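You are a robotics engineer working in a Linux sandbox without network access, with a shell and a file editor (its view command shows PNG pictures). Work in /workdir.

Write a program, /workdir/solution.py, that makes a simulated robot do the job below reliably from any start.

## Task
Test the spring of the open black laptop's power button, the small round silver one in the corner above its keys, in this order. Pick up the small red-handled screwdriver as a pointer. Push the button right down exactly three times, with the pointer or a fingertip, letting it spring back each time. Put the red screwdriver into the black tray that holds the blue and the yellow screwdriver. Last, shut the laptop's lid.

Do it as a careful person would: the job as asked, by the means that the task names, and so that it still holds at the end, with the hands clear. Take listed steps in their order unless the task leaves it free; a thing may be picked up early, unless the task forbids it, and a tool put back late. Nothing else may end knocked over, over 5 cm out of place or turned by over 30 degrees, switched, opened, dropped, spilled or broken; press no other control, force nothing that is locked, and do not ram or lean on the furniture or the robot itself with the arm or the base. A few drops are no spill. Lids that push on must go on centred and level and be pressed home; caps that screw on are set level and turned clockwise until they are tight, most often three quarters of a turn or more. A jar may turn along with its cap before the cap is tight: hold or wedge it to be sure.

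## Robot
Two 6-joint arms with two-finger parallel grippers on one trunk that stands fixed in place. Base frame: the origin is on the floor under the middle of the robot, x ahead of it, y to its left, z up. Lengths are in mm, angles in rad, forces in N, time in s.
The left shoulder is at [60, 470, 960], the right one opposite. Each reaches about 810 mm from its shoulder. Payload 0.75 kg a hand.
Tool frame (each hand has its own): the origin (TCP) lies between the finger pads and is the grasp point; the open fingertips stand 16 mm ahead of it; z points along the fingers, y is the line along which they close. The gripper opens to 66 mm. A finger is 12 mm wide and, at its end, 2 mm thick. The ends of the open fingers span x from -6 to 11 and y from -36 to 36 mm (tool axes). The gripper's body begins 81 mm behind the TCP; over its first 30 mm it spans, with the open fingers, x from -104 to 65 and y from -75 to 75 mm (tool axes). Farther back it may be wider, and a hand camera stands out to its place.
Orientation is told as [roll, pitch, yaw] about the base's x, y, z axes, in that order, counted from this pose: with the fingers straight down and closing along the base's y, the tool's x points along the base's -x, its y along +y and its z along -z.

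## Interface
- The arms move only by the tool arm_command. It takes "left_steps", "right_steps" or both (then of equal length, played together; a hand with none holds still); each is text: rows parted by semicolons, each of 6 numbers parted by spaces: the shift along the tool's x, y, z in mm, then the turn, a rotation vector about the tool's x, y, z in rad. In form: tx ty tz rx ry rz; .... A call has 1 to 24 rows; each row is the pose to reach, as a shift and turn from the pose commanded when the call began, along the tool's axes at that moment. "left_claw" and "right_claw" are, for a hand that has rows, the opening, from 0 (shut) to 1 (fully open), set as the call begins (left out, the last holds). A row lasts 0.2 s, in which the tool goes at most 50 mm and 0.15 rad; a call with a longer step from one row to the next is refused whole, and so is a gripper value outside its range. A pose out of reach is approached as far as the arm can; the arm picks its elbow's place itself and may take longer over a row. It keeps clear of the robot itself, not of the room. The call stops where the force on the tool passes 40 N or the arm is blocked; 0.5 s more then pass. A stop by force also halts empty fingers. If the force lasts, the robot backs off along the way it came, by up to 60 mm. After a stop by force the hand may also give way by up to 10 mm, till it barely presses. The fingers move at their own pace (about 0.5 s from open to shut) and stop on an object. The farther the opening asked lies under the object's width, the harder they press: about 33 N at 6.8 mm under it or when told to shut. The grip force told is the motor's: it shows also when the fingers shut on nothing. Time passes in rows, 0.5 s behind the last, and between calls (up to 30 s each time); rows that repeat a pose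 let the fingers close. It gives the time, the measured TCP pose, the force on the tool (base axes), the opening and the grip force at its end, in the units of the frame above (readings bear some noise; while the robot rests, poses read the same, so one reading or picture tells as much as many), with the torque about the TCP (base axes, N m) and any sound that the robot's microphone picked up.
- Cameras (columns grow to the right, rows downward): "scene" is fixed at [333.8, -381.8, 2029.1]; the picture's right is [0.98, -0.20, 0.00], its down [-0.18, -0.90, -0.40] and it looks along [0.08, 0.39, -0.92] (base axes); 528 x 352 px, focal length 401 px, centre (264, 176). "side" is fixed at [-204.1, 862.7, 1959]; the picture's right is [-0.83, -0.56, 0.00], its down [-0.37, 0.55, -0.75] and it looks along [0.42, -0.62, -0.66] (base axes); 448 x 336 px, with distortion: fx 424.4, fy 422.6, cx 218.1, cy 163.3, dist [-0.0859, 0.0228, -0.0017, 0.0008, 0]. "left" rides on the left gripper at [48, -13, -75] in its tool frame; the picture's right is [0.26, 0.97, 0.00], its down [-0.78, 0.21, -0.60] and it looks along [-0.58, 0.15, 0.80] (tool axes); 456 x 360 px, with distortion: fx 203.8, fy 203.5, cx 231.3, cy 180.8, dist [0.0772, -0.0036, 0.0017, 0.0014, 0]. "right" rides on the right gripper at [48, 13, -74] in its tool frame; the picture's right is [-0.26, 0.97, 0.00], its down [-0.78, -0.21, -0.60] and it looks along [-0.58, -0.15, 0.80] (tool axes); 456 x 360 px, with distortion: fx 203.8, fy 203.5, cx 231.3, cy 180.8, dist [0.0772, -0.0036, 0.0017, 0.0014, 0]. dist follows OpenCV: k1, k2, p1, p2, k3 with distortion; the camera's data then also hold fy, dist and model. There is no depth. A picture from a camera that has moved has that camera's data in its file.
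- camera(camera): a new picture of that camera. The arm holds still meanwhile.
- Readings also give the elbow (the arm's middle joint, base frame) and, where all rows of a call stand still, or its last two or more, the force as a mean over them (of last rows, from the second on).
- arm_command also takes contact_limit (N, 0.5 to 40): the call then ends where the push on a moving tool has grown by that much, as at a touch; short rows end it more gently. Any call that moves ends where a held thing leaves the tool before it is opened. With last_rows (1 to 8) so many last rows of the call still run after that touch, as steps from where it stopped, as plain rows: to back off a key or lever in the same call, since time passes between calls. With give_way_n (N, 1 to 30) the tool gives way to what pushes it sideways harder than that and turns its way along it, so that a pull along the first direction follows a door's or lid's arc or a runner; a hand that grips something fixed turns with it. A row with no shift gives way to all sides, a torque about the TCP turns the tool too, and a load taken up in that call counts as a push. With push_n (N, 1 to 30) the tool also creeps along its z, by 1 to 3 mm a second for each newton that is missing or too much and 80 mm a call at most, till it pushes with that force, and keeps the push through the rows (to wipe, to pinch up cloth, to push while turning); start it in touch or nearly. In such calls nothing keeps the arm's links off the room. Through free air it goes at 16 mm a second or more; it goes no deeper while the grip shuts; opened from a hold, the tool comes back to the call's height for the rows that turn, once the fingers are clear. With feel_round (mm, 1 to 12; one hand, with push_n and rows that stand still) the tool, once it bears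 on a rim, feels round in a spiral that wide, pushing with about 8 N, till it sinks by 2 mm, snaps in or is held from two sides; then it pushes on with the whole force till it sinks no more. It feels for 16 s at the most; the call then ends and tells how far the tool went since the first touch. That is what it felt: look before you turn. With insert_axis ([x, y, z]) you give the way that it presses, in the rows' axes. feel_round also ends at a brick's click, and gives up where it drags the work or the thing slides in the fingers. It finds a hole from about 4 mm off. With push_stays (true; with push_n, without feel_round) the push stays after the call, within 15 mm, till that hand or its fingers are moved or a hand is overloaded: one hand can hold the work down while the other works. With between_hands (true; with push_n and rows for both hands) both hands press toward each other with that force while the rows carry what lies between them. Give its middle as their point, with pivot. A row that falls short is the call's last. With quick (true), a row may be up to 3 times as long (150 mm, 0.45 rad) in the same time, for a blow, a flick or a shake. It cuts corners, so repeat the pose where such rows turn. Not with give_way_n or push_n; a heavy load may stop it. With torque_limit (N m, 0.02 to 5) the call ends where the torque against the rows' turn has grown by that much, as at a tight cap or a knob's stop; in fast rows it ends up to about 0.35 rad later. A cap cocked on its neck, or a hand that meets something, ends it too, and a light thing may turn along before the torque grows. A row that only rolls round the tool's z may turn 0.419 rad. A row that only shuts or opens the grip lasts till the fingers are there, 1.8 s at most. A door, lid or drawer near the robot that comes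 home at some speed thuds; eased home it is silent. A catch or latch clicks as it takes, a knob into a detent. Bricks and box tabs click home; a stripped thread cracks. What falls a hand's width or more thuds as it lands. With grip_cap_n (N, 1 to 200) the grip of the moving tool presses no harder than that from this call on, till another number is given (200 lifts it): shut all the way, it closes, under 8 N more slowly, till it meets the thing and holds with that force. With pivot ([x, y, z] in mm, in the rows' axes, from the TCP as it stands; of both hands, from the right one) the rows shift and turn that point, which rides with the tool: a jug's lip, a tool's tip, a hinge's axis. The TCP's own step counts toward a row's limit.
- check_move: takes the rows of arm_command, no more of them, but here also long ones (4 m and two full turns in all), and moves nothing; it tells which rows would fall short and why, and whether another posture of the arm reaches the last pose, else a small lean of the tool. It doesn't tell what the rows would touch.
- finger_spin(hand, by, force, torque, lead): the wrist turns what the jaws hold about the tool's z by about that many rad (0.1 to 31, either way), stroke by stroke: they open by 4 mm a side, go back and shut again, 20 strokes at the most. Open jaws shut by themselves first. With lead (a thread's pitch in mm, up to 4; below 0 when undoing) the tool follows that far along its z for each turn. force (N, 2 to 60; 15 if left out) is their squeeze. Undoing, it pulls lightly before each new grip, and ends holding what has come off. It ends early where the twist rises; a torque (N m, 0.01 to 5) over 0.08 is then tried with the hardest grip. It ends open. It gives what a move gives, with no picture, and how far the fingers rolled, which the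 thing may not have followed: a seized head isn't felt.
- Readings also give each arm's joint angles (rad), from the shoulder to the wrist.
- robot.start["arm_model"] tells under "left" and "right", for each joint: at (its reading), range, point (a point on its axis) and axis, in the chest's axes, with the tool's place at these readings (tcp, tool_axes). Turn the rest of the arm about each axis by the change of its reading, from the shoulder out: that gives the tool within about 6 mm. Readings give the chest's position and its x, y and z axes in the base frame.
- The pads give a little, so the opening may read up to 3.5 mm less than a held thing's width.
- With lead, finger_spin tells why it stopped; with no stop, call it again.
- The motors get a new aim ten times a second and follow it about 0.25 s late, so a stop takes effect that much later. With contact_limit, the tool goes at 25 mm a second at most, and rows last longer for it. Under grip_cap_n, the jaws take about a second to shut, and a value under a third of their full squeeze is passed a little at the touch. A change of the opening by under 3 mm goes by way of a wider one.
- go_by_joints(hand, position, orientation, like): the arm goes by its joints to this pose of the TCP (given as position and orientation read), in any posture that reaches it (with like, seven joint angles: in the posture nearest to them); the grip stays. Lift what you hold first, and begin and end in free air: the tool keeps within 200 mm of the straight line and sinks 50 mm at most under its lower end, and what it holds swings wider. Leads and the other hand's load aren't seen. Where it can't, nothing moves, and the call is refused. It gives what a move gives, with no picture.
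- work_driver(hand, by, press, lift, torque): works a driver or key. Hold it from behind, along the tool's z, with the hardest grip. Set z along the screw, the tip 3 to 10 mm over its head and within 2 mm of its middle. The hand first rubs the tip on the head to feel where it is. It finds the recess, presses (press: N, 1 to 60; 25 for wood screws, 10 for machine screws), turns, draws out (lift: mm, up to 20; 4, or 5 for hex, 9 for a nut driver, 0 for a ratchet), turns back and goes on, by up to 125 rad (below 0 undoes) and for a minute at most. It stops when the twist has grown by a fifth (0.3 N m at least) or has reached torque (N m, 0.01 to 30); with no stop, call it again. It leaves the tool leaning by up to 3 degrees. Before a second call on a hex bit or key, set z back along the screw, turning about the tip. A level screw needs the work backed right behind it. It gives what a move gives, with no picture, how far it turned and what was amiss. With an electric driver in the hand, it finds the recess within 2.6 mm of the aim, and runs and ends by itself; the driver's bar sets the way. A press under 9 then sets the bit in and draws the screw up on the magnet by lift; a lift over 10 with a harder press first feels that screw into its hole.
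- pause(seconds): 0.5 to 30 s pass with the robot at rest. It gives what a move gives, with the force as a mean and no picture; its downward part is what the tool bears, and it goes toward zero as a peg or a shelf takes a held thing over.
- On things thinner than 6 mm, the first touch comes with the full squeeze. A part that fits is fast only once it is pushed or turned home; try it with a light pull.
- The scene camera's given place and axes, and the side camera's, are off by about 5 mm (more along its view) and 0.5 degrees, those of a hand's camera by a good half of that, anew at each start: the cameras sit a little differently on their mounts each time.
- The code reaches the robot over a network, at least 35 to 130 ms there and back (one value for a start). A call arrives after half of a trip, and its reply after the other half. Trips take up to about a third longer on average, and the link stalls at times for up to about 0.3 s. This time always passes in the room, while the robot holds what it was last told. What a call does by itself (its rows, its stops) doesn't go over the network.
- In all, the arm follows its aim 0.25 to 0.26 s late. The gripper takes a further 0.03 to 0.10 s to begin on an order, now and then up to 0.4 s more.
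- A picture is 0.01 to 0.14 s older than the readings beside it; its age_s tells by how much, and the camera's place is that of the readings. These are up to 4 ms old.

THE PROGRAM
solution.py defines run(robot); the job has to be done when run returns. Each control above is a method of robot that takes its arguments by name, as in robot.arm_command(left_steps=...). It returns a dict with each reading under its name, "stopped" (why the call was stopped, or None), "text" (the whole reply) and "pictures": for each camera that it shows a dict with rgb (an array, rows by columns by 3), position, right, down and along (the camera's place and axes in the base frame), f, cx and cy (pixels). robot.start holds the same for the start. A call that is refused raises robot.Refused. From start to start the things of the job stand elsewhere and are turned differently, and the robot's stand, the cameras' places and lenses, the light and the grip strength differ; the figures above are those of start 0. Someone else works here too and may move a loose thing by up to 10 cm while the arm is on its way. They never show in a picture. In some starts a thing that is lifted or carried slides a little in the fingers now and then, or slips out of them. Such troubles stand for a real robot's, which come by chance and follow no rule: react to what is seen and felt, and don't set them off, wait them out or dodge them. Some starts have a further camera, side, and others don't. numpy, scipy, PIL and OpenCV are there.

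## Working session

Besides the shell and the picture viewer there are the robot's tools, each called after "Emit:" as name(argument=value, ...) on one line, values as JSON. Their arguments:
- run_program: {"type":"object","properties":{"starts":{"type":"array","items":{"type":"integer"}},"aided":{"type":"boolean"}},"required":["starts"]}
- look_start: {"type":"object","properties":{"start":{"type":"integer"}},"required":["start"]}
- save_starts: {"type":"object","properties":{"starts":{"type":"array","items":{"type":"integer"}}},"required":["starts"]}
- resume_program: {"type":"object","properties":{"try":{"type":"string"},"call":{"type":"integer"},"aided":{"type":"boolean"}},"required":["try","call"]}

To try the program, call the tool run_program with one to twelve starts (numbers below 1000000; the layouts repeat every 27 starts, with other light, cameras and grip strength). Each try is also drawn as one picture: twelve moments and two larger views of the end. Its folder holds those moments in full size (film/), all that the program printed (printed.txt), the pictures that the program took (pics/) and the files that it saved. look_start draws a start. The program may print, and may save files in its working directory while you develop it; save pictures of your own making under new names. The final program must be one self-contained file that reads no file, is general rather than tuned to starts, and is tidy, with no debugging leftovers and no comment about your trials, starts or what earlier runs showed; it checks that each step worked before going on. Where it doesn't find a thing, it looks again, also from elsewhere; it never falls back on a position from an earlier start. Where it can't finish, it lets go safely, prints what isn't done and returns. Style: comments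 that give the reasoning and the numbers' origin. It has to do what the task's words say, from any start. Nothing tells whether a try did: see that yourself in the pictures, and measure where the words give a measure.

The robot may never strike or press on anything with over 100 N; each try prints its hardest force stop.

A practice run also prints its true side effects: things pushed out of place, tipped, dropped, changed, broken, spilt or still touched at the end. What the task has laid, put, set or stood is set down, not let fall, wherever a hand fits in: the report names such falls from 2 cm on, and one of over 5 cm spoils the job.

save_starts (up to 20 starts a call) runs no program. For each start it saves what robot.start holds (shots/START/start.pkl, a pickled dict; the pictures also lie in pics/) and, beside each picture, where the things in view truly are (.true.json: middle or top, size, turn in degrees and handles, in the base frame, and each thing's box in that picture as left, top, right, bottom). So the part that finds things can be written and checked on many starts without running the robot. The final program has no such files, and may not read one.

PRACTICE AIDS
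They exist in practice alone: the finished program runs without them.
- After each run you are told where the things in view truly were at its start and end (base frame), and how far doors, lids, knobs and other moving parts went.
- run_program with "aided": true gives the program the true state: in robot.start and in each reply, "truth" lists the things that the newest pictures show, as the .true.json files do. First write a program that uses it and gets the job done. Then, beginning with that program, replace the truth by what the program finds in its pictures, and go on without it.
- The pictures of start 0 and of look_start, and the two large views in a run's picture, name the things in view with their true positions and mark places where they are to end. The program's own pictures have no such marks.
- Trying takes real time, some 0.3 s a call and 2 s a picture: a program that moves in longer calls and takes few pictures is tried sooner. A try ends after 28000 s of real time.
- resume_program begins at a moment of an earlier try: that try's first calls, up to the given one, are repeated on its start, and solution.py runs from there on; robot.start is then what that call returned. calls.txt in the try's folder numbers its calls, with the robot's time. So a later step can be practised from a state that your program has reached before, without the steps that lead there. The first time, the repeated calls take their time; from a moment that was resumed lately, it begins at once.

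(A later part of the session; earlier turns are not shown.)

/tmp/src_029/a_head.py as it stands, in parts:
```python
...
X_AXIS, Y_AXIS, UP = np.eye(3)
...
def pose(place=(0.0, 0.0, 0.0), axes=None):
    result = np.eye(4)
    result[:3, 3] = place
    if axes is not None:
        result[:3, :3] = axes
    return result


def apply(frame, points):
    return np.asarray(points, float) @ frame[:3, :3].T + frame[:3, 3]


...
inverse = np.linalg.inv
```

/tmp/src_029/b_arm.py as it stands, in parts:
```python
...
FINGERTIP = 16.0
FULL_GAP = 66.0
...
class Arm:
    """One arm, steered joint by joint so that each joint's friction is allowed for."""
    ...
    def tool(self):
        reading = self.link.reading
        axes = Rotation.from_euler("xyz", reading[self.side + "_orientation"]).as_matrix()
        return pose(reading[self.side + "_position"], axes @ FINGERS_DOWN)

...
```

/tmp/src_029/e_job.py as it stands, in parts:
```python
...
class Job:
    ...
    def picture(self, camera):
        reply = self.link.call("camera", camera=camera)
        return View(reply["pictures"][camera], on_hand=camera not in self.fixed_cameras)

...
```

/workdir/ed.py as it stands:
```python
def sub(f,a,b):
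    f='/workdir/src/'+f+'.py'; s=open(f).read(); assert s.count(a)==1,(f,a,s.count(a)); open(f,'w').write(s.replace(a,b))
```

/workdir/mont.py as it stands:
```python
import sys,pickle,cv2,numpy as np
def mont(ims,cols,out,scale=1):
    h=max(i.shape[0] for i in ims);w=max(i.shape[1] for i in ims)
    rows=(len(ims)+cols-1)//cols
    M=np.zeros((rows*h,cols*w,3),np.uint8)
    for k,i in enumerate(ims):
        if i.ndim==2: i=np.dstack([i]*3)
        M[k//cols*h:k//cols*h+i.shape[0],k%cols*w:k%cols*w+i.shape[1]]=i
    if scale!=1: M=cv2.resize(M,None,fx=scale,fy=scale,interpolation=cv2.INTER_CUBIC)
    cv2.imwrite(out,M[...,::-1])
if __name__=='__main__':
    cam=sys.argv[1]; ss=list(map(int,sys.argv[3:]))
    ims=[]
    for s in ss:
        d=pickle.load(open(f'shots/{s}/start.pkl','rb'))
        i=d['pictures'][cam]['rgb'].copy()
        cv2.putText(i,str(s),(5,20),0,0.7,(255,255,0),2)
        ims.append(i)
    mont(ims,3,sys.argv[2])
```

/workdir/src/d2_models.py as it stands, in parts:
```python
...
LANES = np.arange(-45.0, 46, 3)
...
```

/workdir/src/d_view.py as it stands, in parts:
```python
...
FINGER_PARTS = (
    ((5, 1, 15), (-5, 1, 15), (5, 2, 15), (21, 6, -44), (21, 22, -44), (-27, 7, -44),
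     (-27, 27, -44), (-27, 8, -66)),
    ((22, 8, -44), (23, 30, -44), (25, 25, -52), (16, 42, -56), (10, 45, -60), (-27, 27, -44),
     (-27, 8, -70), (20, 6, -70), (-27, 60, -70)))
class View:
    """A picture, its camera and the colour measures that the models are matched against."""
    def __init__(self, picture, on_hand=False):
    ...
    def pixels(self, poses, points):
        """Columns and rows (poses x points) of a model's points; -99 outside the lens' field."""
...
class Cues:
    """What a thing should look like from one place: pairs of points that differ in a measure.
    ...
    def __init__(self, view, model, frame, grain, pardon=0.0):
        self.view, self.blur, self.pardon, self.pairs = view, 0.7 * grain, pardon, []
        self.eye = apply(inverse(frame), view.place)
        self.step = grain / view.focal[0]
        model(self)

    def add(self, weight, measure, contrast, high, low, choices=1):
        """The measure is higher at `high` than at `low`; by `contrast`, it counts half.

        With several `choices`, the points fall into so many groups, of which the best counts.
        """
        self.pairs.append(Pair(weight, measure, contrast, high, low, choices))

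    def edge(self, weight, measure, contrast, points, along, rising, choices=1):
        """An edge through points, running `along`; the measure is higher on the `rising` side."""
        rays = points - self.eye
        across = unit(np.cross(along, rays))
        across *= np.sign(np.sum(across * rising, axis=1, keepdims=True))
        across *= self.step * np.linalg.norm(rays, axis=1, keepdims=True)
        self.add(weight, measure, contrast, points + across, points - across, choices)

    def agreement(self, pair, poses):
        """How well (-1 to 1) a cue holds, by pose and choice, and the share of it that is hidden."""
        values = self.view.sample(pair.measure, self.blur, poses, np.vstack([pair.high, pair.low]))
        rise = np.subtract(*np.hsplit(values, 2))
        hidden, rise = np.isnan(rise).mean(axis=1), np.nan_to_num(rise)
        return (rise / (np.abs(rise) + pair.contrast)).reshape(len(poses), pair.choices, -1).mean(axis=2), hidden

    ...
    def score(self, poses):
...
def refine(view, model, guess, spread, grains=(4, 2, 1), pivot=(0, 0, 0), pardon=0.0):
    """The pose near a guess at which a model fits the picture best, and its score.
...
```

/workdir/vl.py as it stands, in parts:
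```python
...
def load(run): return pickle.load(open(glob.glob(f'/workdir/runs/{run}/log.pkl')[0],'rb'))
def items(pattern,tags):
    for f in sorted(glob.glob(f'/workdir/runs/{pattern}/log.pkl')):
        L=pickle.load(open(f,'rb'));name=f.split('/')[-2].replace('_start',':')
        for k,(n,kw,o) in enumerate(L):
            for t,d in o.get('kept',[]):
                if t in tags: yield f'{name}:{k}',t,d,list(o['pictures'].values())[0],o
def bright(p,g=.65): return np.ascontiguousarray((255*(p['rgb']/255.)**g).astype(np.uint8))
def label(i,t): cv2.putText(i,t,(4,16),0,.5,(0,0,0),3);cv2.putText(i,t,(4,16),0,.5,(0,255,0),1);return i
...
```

View /workdir/v/z.png

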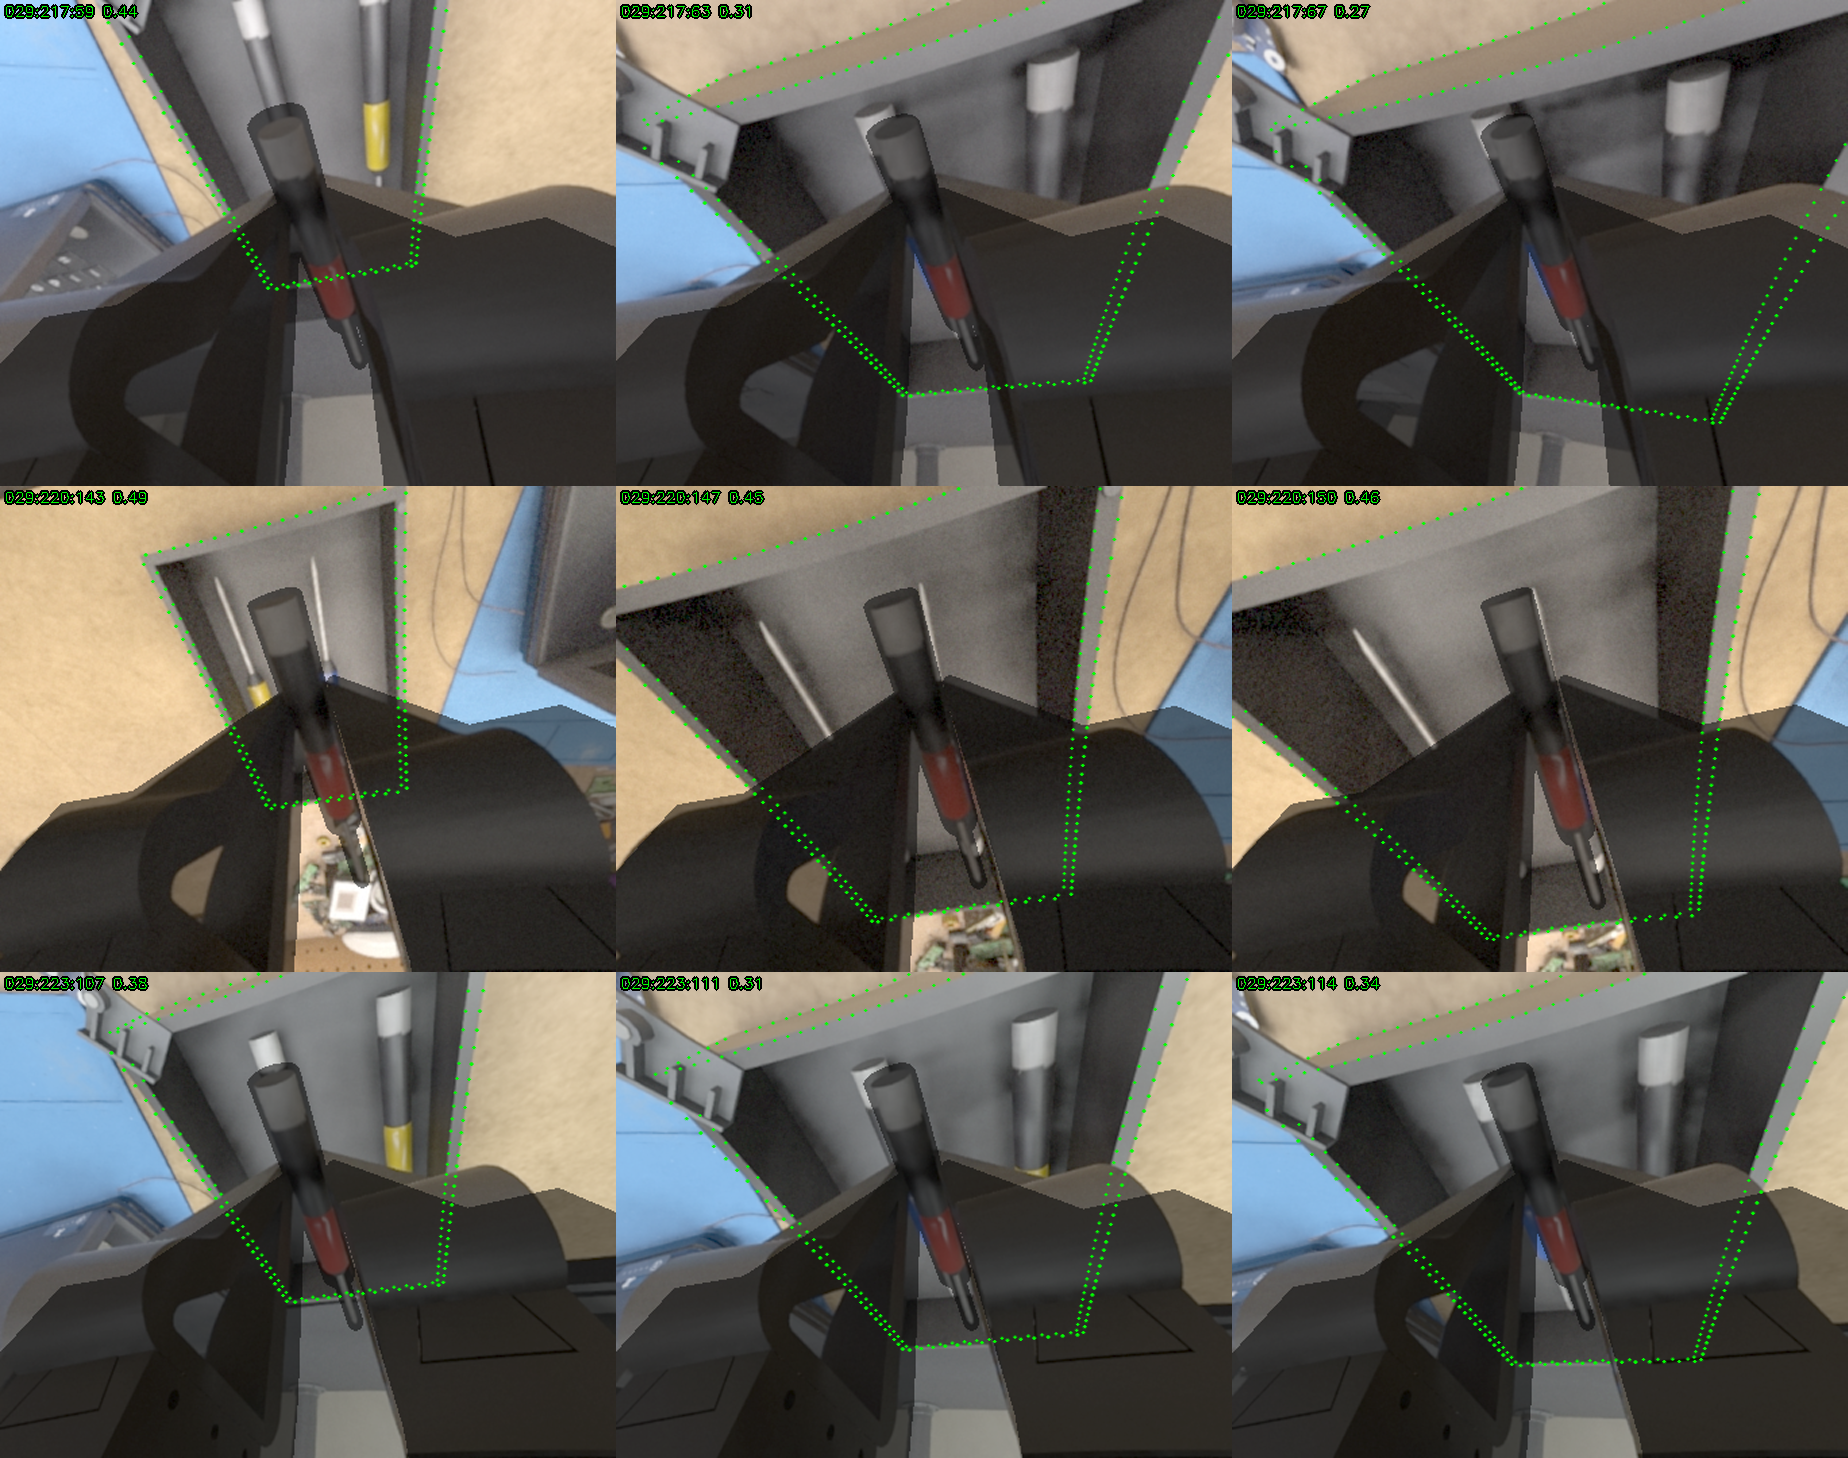

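```bash
cd /workdir && export OMP_NUM_THREADS=1 OPENBLAS_NUM_THREADS=1 && python - <<'E'
from ed import sub
sub('d_view','''"blue": b - r, "yellow": g - b}''','''"blue": np.maximum(b - r, 0), "yellow": g - b}''')
sub('d_view','''    def __init__(self, picture, on_hand=False):
        self.on_hand = on_hand
        axes = np.transpose([picture[key] for key in ("right", "down", "along")])
        self.frame = pose(picture["position"], axes)
''','''    def __init__(self, picture, on_hand=False, correction=(0, 0, 0)):
        self.on_hand = on_hand
        axes = np.transpose([picture[key] for key in ("right", "down", "along")])
        self.frame = pose(np.add(picture["position"], correction), axes)
''')
sub('d2_models','''def driver_model(cues, held=False):''','''def fingers_model(cues):
    """The outline of the open fingers, dark against the bench."""
    outline = np.array([(19.1, 16.7, -29), (9, 0, FINGERTIP), (-1.2, 0, FINGERTIP), (-15.5, 3.5, -29)])
    for side in (-1, 1):
        corners = (outline + FULL_GAP / 2 * Y_AXIS) * (1, side, 1)
        for a, b in zip(corners, corners[1:]):
            points = a + np.outer(np.linspace(0.08, 0.92, 10), b - a)
            cues.edge(1, "light", 30, points, b - a, points - corners.mean(axis=0))


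def driver_model(cues, held=False):''')
E
cat >> vl.py <<'E'
_M={}
def mount(name):
    """camera correction (tool axes) of the run that an item comes from"""
    run=name.rsplit(':',1)[0].replace(':','_start')
    if run not in _M:
        L=load(run); l=type('L',(),{})(); l.reading=L[0][2]; tool=Arm(l,'right').tool
        fr,sc=refine(View(L[0][2]['pictures']['right'],True),fingers_model,tool,(5,4,6,.01,.01,.01),(8,4,2,1))
        _M[run]=apply(inverse(fr),tool[:3,3])
    return _M[run]
E
cat > t37.py <<'E'
from vl import *
out=[]
for name,t,d,p,o in items('02[4589]*',['inspect']):
    v=View(p,True); f=d['found']
    c=Cues(v,bands_model,f,2); A=[c.agreement(pair,f[None])[0][0] for pair in c.pairs]
    out.append('%s %.2f>%.2f %s'%(name,d['score'],Cues(v,tray_model,f,1).score(f[None])[0],[(int(LANES[a.argmax()]),round(float(a.max()),2)) for a in A]))
print('\n'.join(' | '.join(out[i:i+2]) for i in range(0,len(out),2)))
E
python t37.py | head -45
```

```text
024:42:6 0.58>0.57 [(15, 0.8), (-36, 0.83)] | 024:42:67 0.58>0.58 [(21, 0.79), (-36, 0.82)]
024:44:6 0.53>0.54 [(-12, 0.77), (39, 0.82)] | 024:44:109 0.52>0.52 [(-12, 0.73), (39, 0.79)]
024:45:6 0.55>0.58 [(-12, 0.76), (42, 0.8)] | 024:45:71 0.54>0.56 [(-12, 0.76), (39, 0.79)]
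024:48:6 0.53>0.53 [(18, 0.82), (-33, 0.84)] | 024:48:77 0.54>0.52 [(24, 0.76), (-33, 0.81)]
024:50:6 0.52>0.51 [(-9, 0.75), (39, 0.81)] | 024:50:66 0.52>0.52 [(-12, 0.77), (33, 0.81)]
024:51:6 0.53>0.53 [(-12, 0.71), (42, 0.77)] | 024:51:68 0.55>0.55 [(-12, 0.7), (39, 0.75)]
024:52:6 0.55>0.55 [(18, 0.73), (-33, 0.81)] | 024:52:67 0.55>0.51 [(33, 0.64), (-33, 0.77)]
024:65:6 0.51>0.51 [(15, 0.75), (-33, 0.78)] | 024:65:74 0.50>0.50 [(24, 0.74), (-27, 0.79)]
024:67:6 0.53>0.53 [(-12, 0.81), (39, 0.85)] | 024:67:65 0.52>0.51 [(-12, 0.78), (42, 0.81)]
024:69:6 0.51>0.50 [(18, 0.75), (-33, 0.79)] | 024:69:73 0.55>0.53 [(36, 0.73), (-33, 0.81)]
025:54:4 0.54>0.53 [(-6, 0.82), (39, 0.85)] | 025:54:91 0.56>0.55 [(21, 0.78), (42, 0.82)]
025:56:4 0.56>0.57 [(-12, 0.72), (39, 0.74)] | 025:56:63 0.59>0.57 [(-9, 0.68), (42, 0.74)]
025:57:4 0.59>0.60 [(-12, 0.8), (39, 0.83)] | 025:57:77 0.56>0.56 [(-6, 0.8), (45, 0.78)]
025:58:4 0.55>0.56 [(15, 0.74), (-33, 0.8)] | 025:58:84 0.54>0.54 [(18, 0.75), (-33, 0.79)]
025:60:4 0.47>0.48 [(18, 0.74), (-33, 0.8)] | 025:60:90 0.45>0.49 [(18, 0.71), (-36, 0.75)]
025:62:4 0.58>0.59 [(15, 0.78), (-33, 0.81)] | 025:62:69 0.57>0.56 [(21, 0.77), (-42, 0.74)]
025:64:4 0.56>0.55 [(18, 0.77), (-33, 0.83)] | 025:64:79 0.54>0.54 [(21, 0.77), (-39, 0.71)]
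025:66:4 0.53>0.52 [(12, 0.76), (-36, 0.82)] | 025:66:62 0.53>0.53 [(21, 0.76), (-33, 0.84)]
025:66:93 0.54>0.53 [(21, 0.75), (-39, 0.8)] | 025:68:4 0.58>0.58 [(-12, 0.79), (42, 0.83)]
025:68:68 0.56>0.52 [(-12, 0.76), (39, 0.82)] | 025:73:4 0.53>0.53 [(15, 0.72), (-33, 0.79)]
025:73:67 0.55>0.52 [(45, 0.72), (-36, 0.8)] | 025:74:4 0.58>0.57 [(15, 0.8), (-36, 0.83)]
025:74:59 0.55>0.55 [(15, 0.78), (-36, 0.83)] | 028:209:4 0.54>0.54 [(15, 0.76), (-36, 0.8)]
028:209:67 0.53>0.54 [(15, 0.73), (-36, 0.79)] | 028:212:18 0.54>0.53 [(-3, 0.79), (42, 0.83)]
028:212:129 0.56>0.53 [(6, 0.8), (45, 0.74)] | 028:215:4 0.53>0.54 [(18, 0.71), (-33, 0.79)]
028:215:63 0.56>0.56 [(39, 0.71), (-27, 0.79)] | 028:226:6 0.46>0.47 [(18, 0.78), (-33, 0.81)]
028:226:75 0.48>0.49 [(18, 0.78), (-33, 0.82)] | 028:227:4 0.56>0.56 [(15, 0.78), (-33, 0.83)]
028:227:62 0.52>0.52 [(30, 0.77), (-36, 0.79)] | 028:76:6 0.55>0.55 [(18, 0.8), (-33, 0.82)]
028:76:68 0.55>0.54 [(9, 0.79), (-30, 0.81)] | 029:211:5 0.62>0.62 [(15, 0.78), (-36, 0.83)]
029:211:77 0.62>0.61 [(27, 0.74), (-39, 0.81)] | 029:212:5 0.68>0.67 [(-12, 0.82), (39, 0.86)]
029:212:71 0.68>0.68 [(-27, 0.8), (39, 0.85)] | 029:217:5 0.58>0.55 [(15, 0.61), (-33, 0.71)]
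029:217:75 0.57>0.55 [(45, 0.46), (-33, 0.57)] | 029:219:5 0.69>0.69 [(-15, 0.81), (39, 0.86)]
029:220:5 0.59>0.55 [(15, 0.52), (-33, 0.73)] | 029:220:157 0.58>0.54 [(24, 0.46), (-33, 0.54)]
029:222:5 0.61>0.58 [(15, 0.58), (-33, 0.74)] | 029:223:5 0.56>0.55 [(15, 0.56), (-36, 0.57)]
029:223:122 0.58>0.56 [(15, 0.79), (-42, 0.82)] | 029:66:5 0.57>0.58 [(12, 0.53), (-36, 0.57)]
029:66:64 0.64>0.59 [(12, 0.54), (-36, 0.6)]
```

```bash
cd /workdir && export OMP_NUM_THREADS=1 OPENBLAS_NUM_THREADS=1 && cat > t38.py <<'E'
from vl import *
import vl
P=eval(sys.argv[1]) if len(sys.argv)>1 else FINGER_PARTS
ims=[]
for run,which in (('028_start226',1),('029_start220',1),('029_start212',1),('029_start222',0),('025_start74',1),('029_start217',1),('028_start226',0),('029_start212',0),('025_start74',0)):
    it=[x for x in items(run,['locate']) if (x[2]['thing']=='the tray' and x[2]['held'] is not None if which else x[2]['thing']=='the red screwdriver')]
    name,t,d,p,o=it[0 if which else -1]
    v=View(p,True,d['tool'][:3,:3]@mount(name)); im=cv2.resize(bright(p,.5),None,fx=1.35,fy=1.35,interpolation=cv2.INTER_CUBIC)
    for side,part in itertools.product((-1,1),P):
        pts=np.add(part,(0,d['gap']/2,0))*(1,side,1)
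        c=np.vstack(v.pixels(d['tool'][None],pts)).T; c=c[c[:,0]!=-99]
        cv2.polylines(im,[cv2.convexHull(((c+.5)*1.35).astype(np.int32))],True,(0,255,0),1)
    ims.append(label(im,f"{name} {mount(name).round(1)}"))
mont(ims,3,'v/z.png')
E
python t38.py
```

```text
(no output)
```

View /workdir/v/z.png

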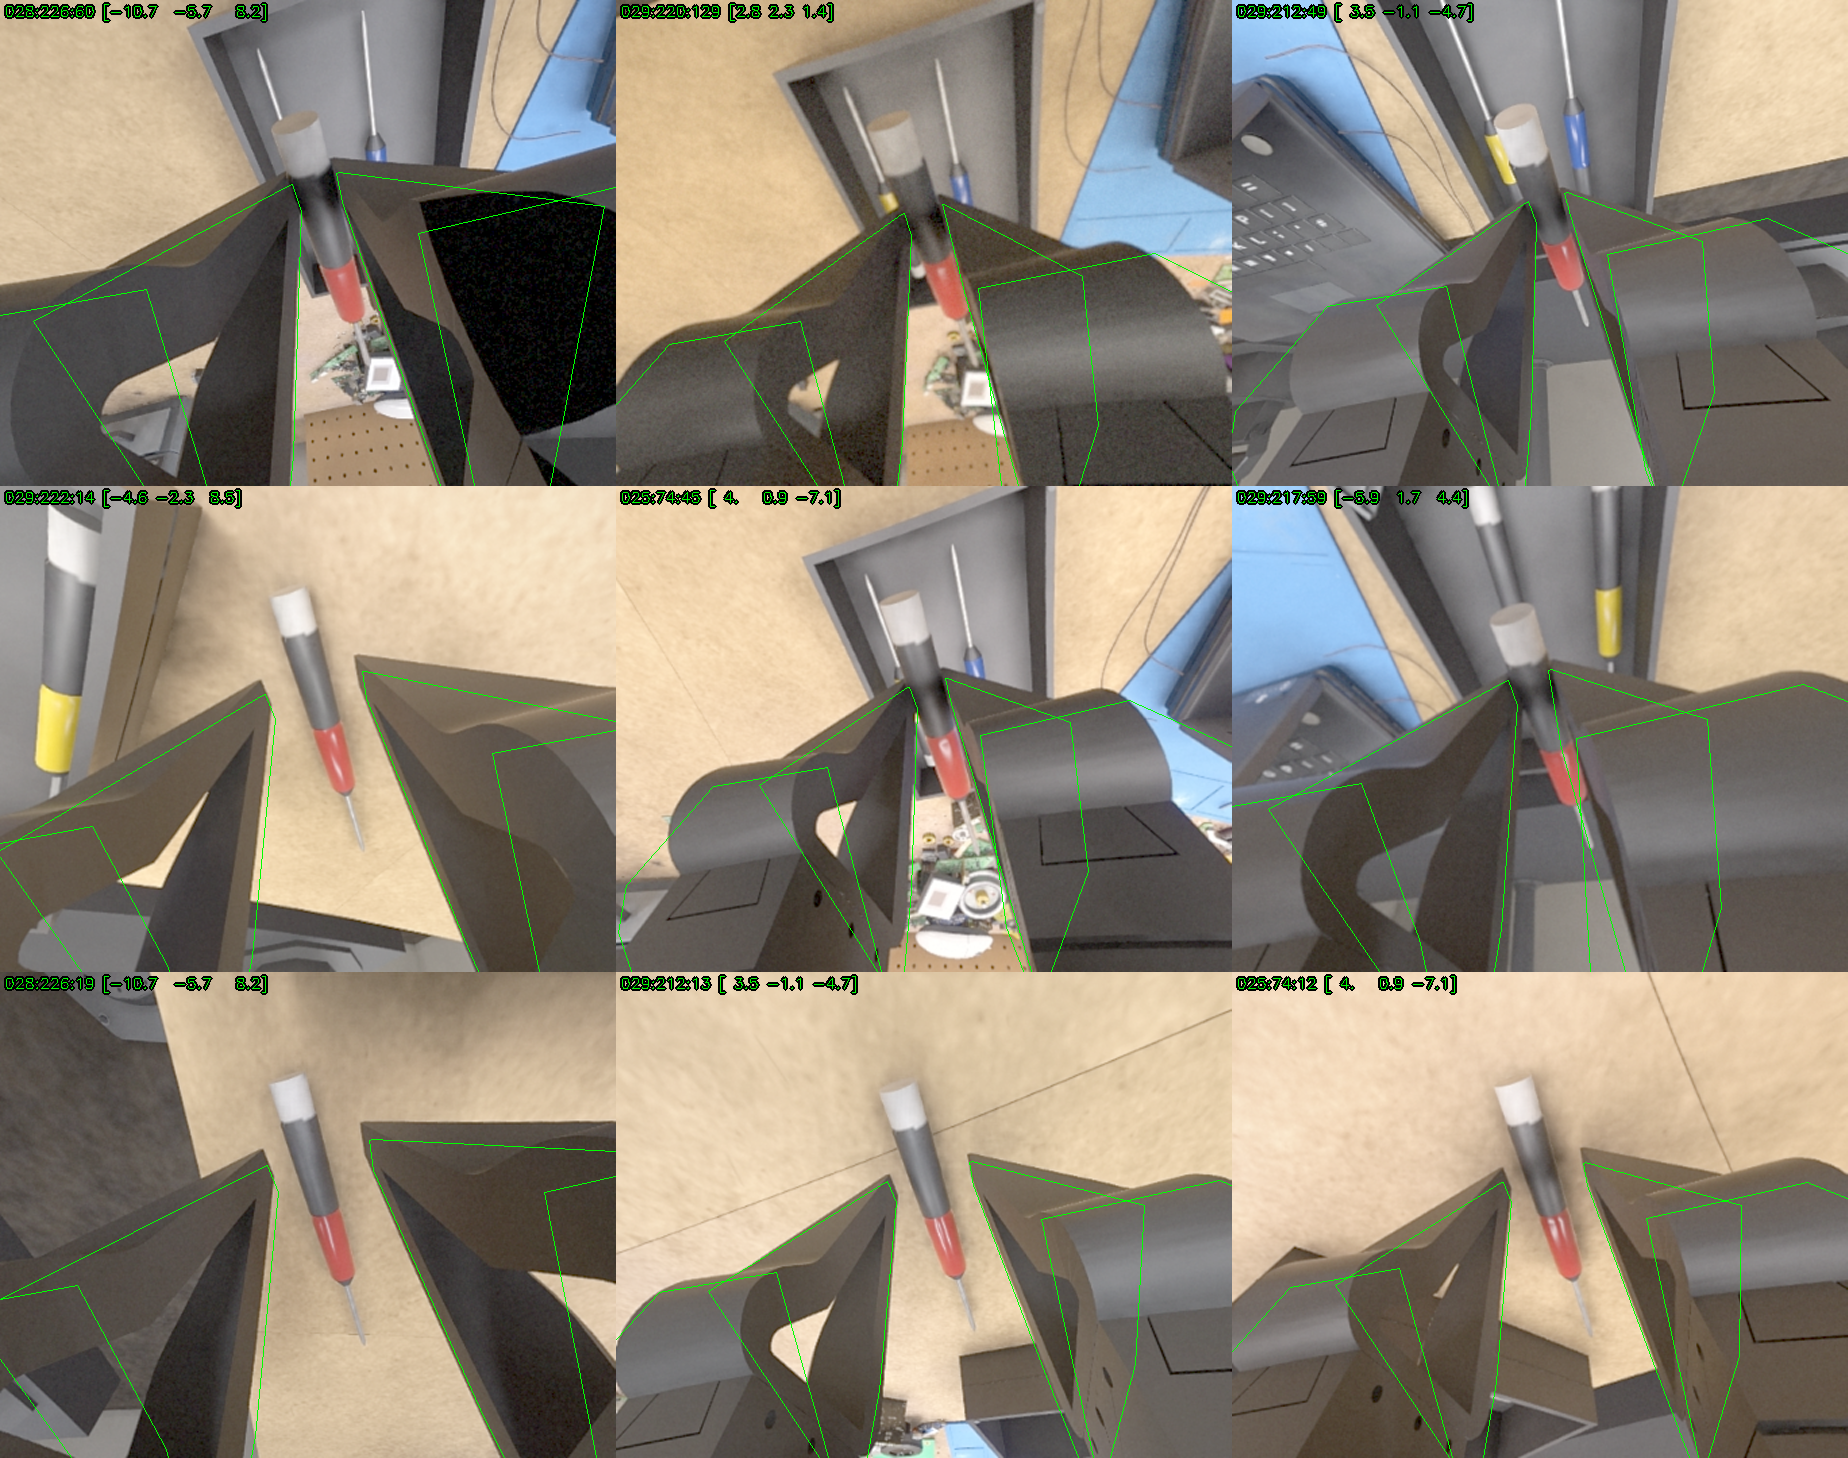

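```bash
cd /workdir && export OMP_NUM_THREADS=1 OPENBLAS_NUM_THREADS=1 && python t38.py '(((9,0,16),(-1,0,16),(22,6,-44),(23,22,-44),(-20,5,-44),(-20,27,-44),(-27,8,-66)),((24,9,-44),(25,30,-44),(26,27,-52),(17,43,-56),(10,45,-60),(-20,27,-44),(-27,9,-70),(20,8,-70),(-27,60,-70)))'
```

```text
(no output)
```

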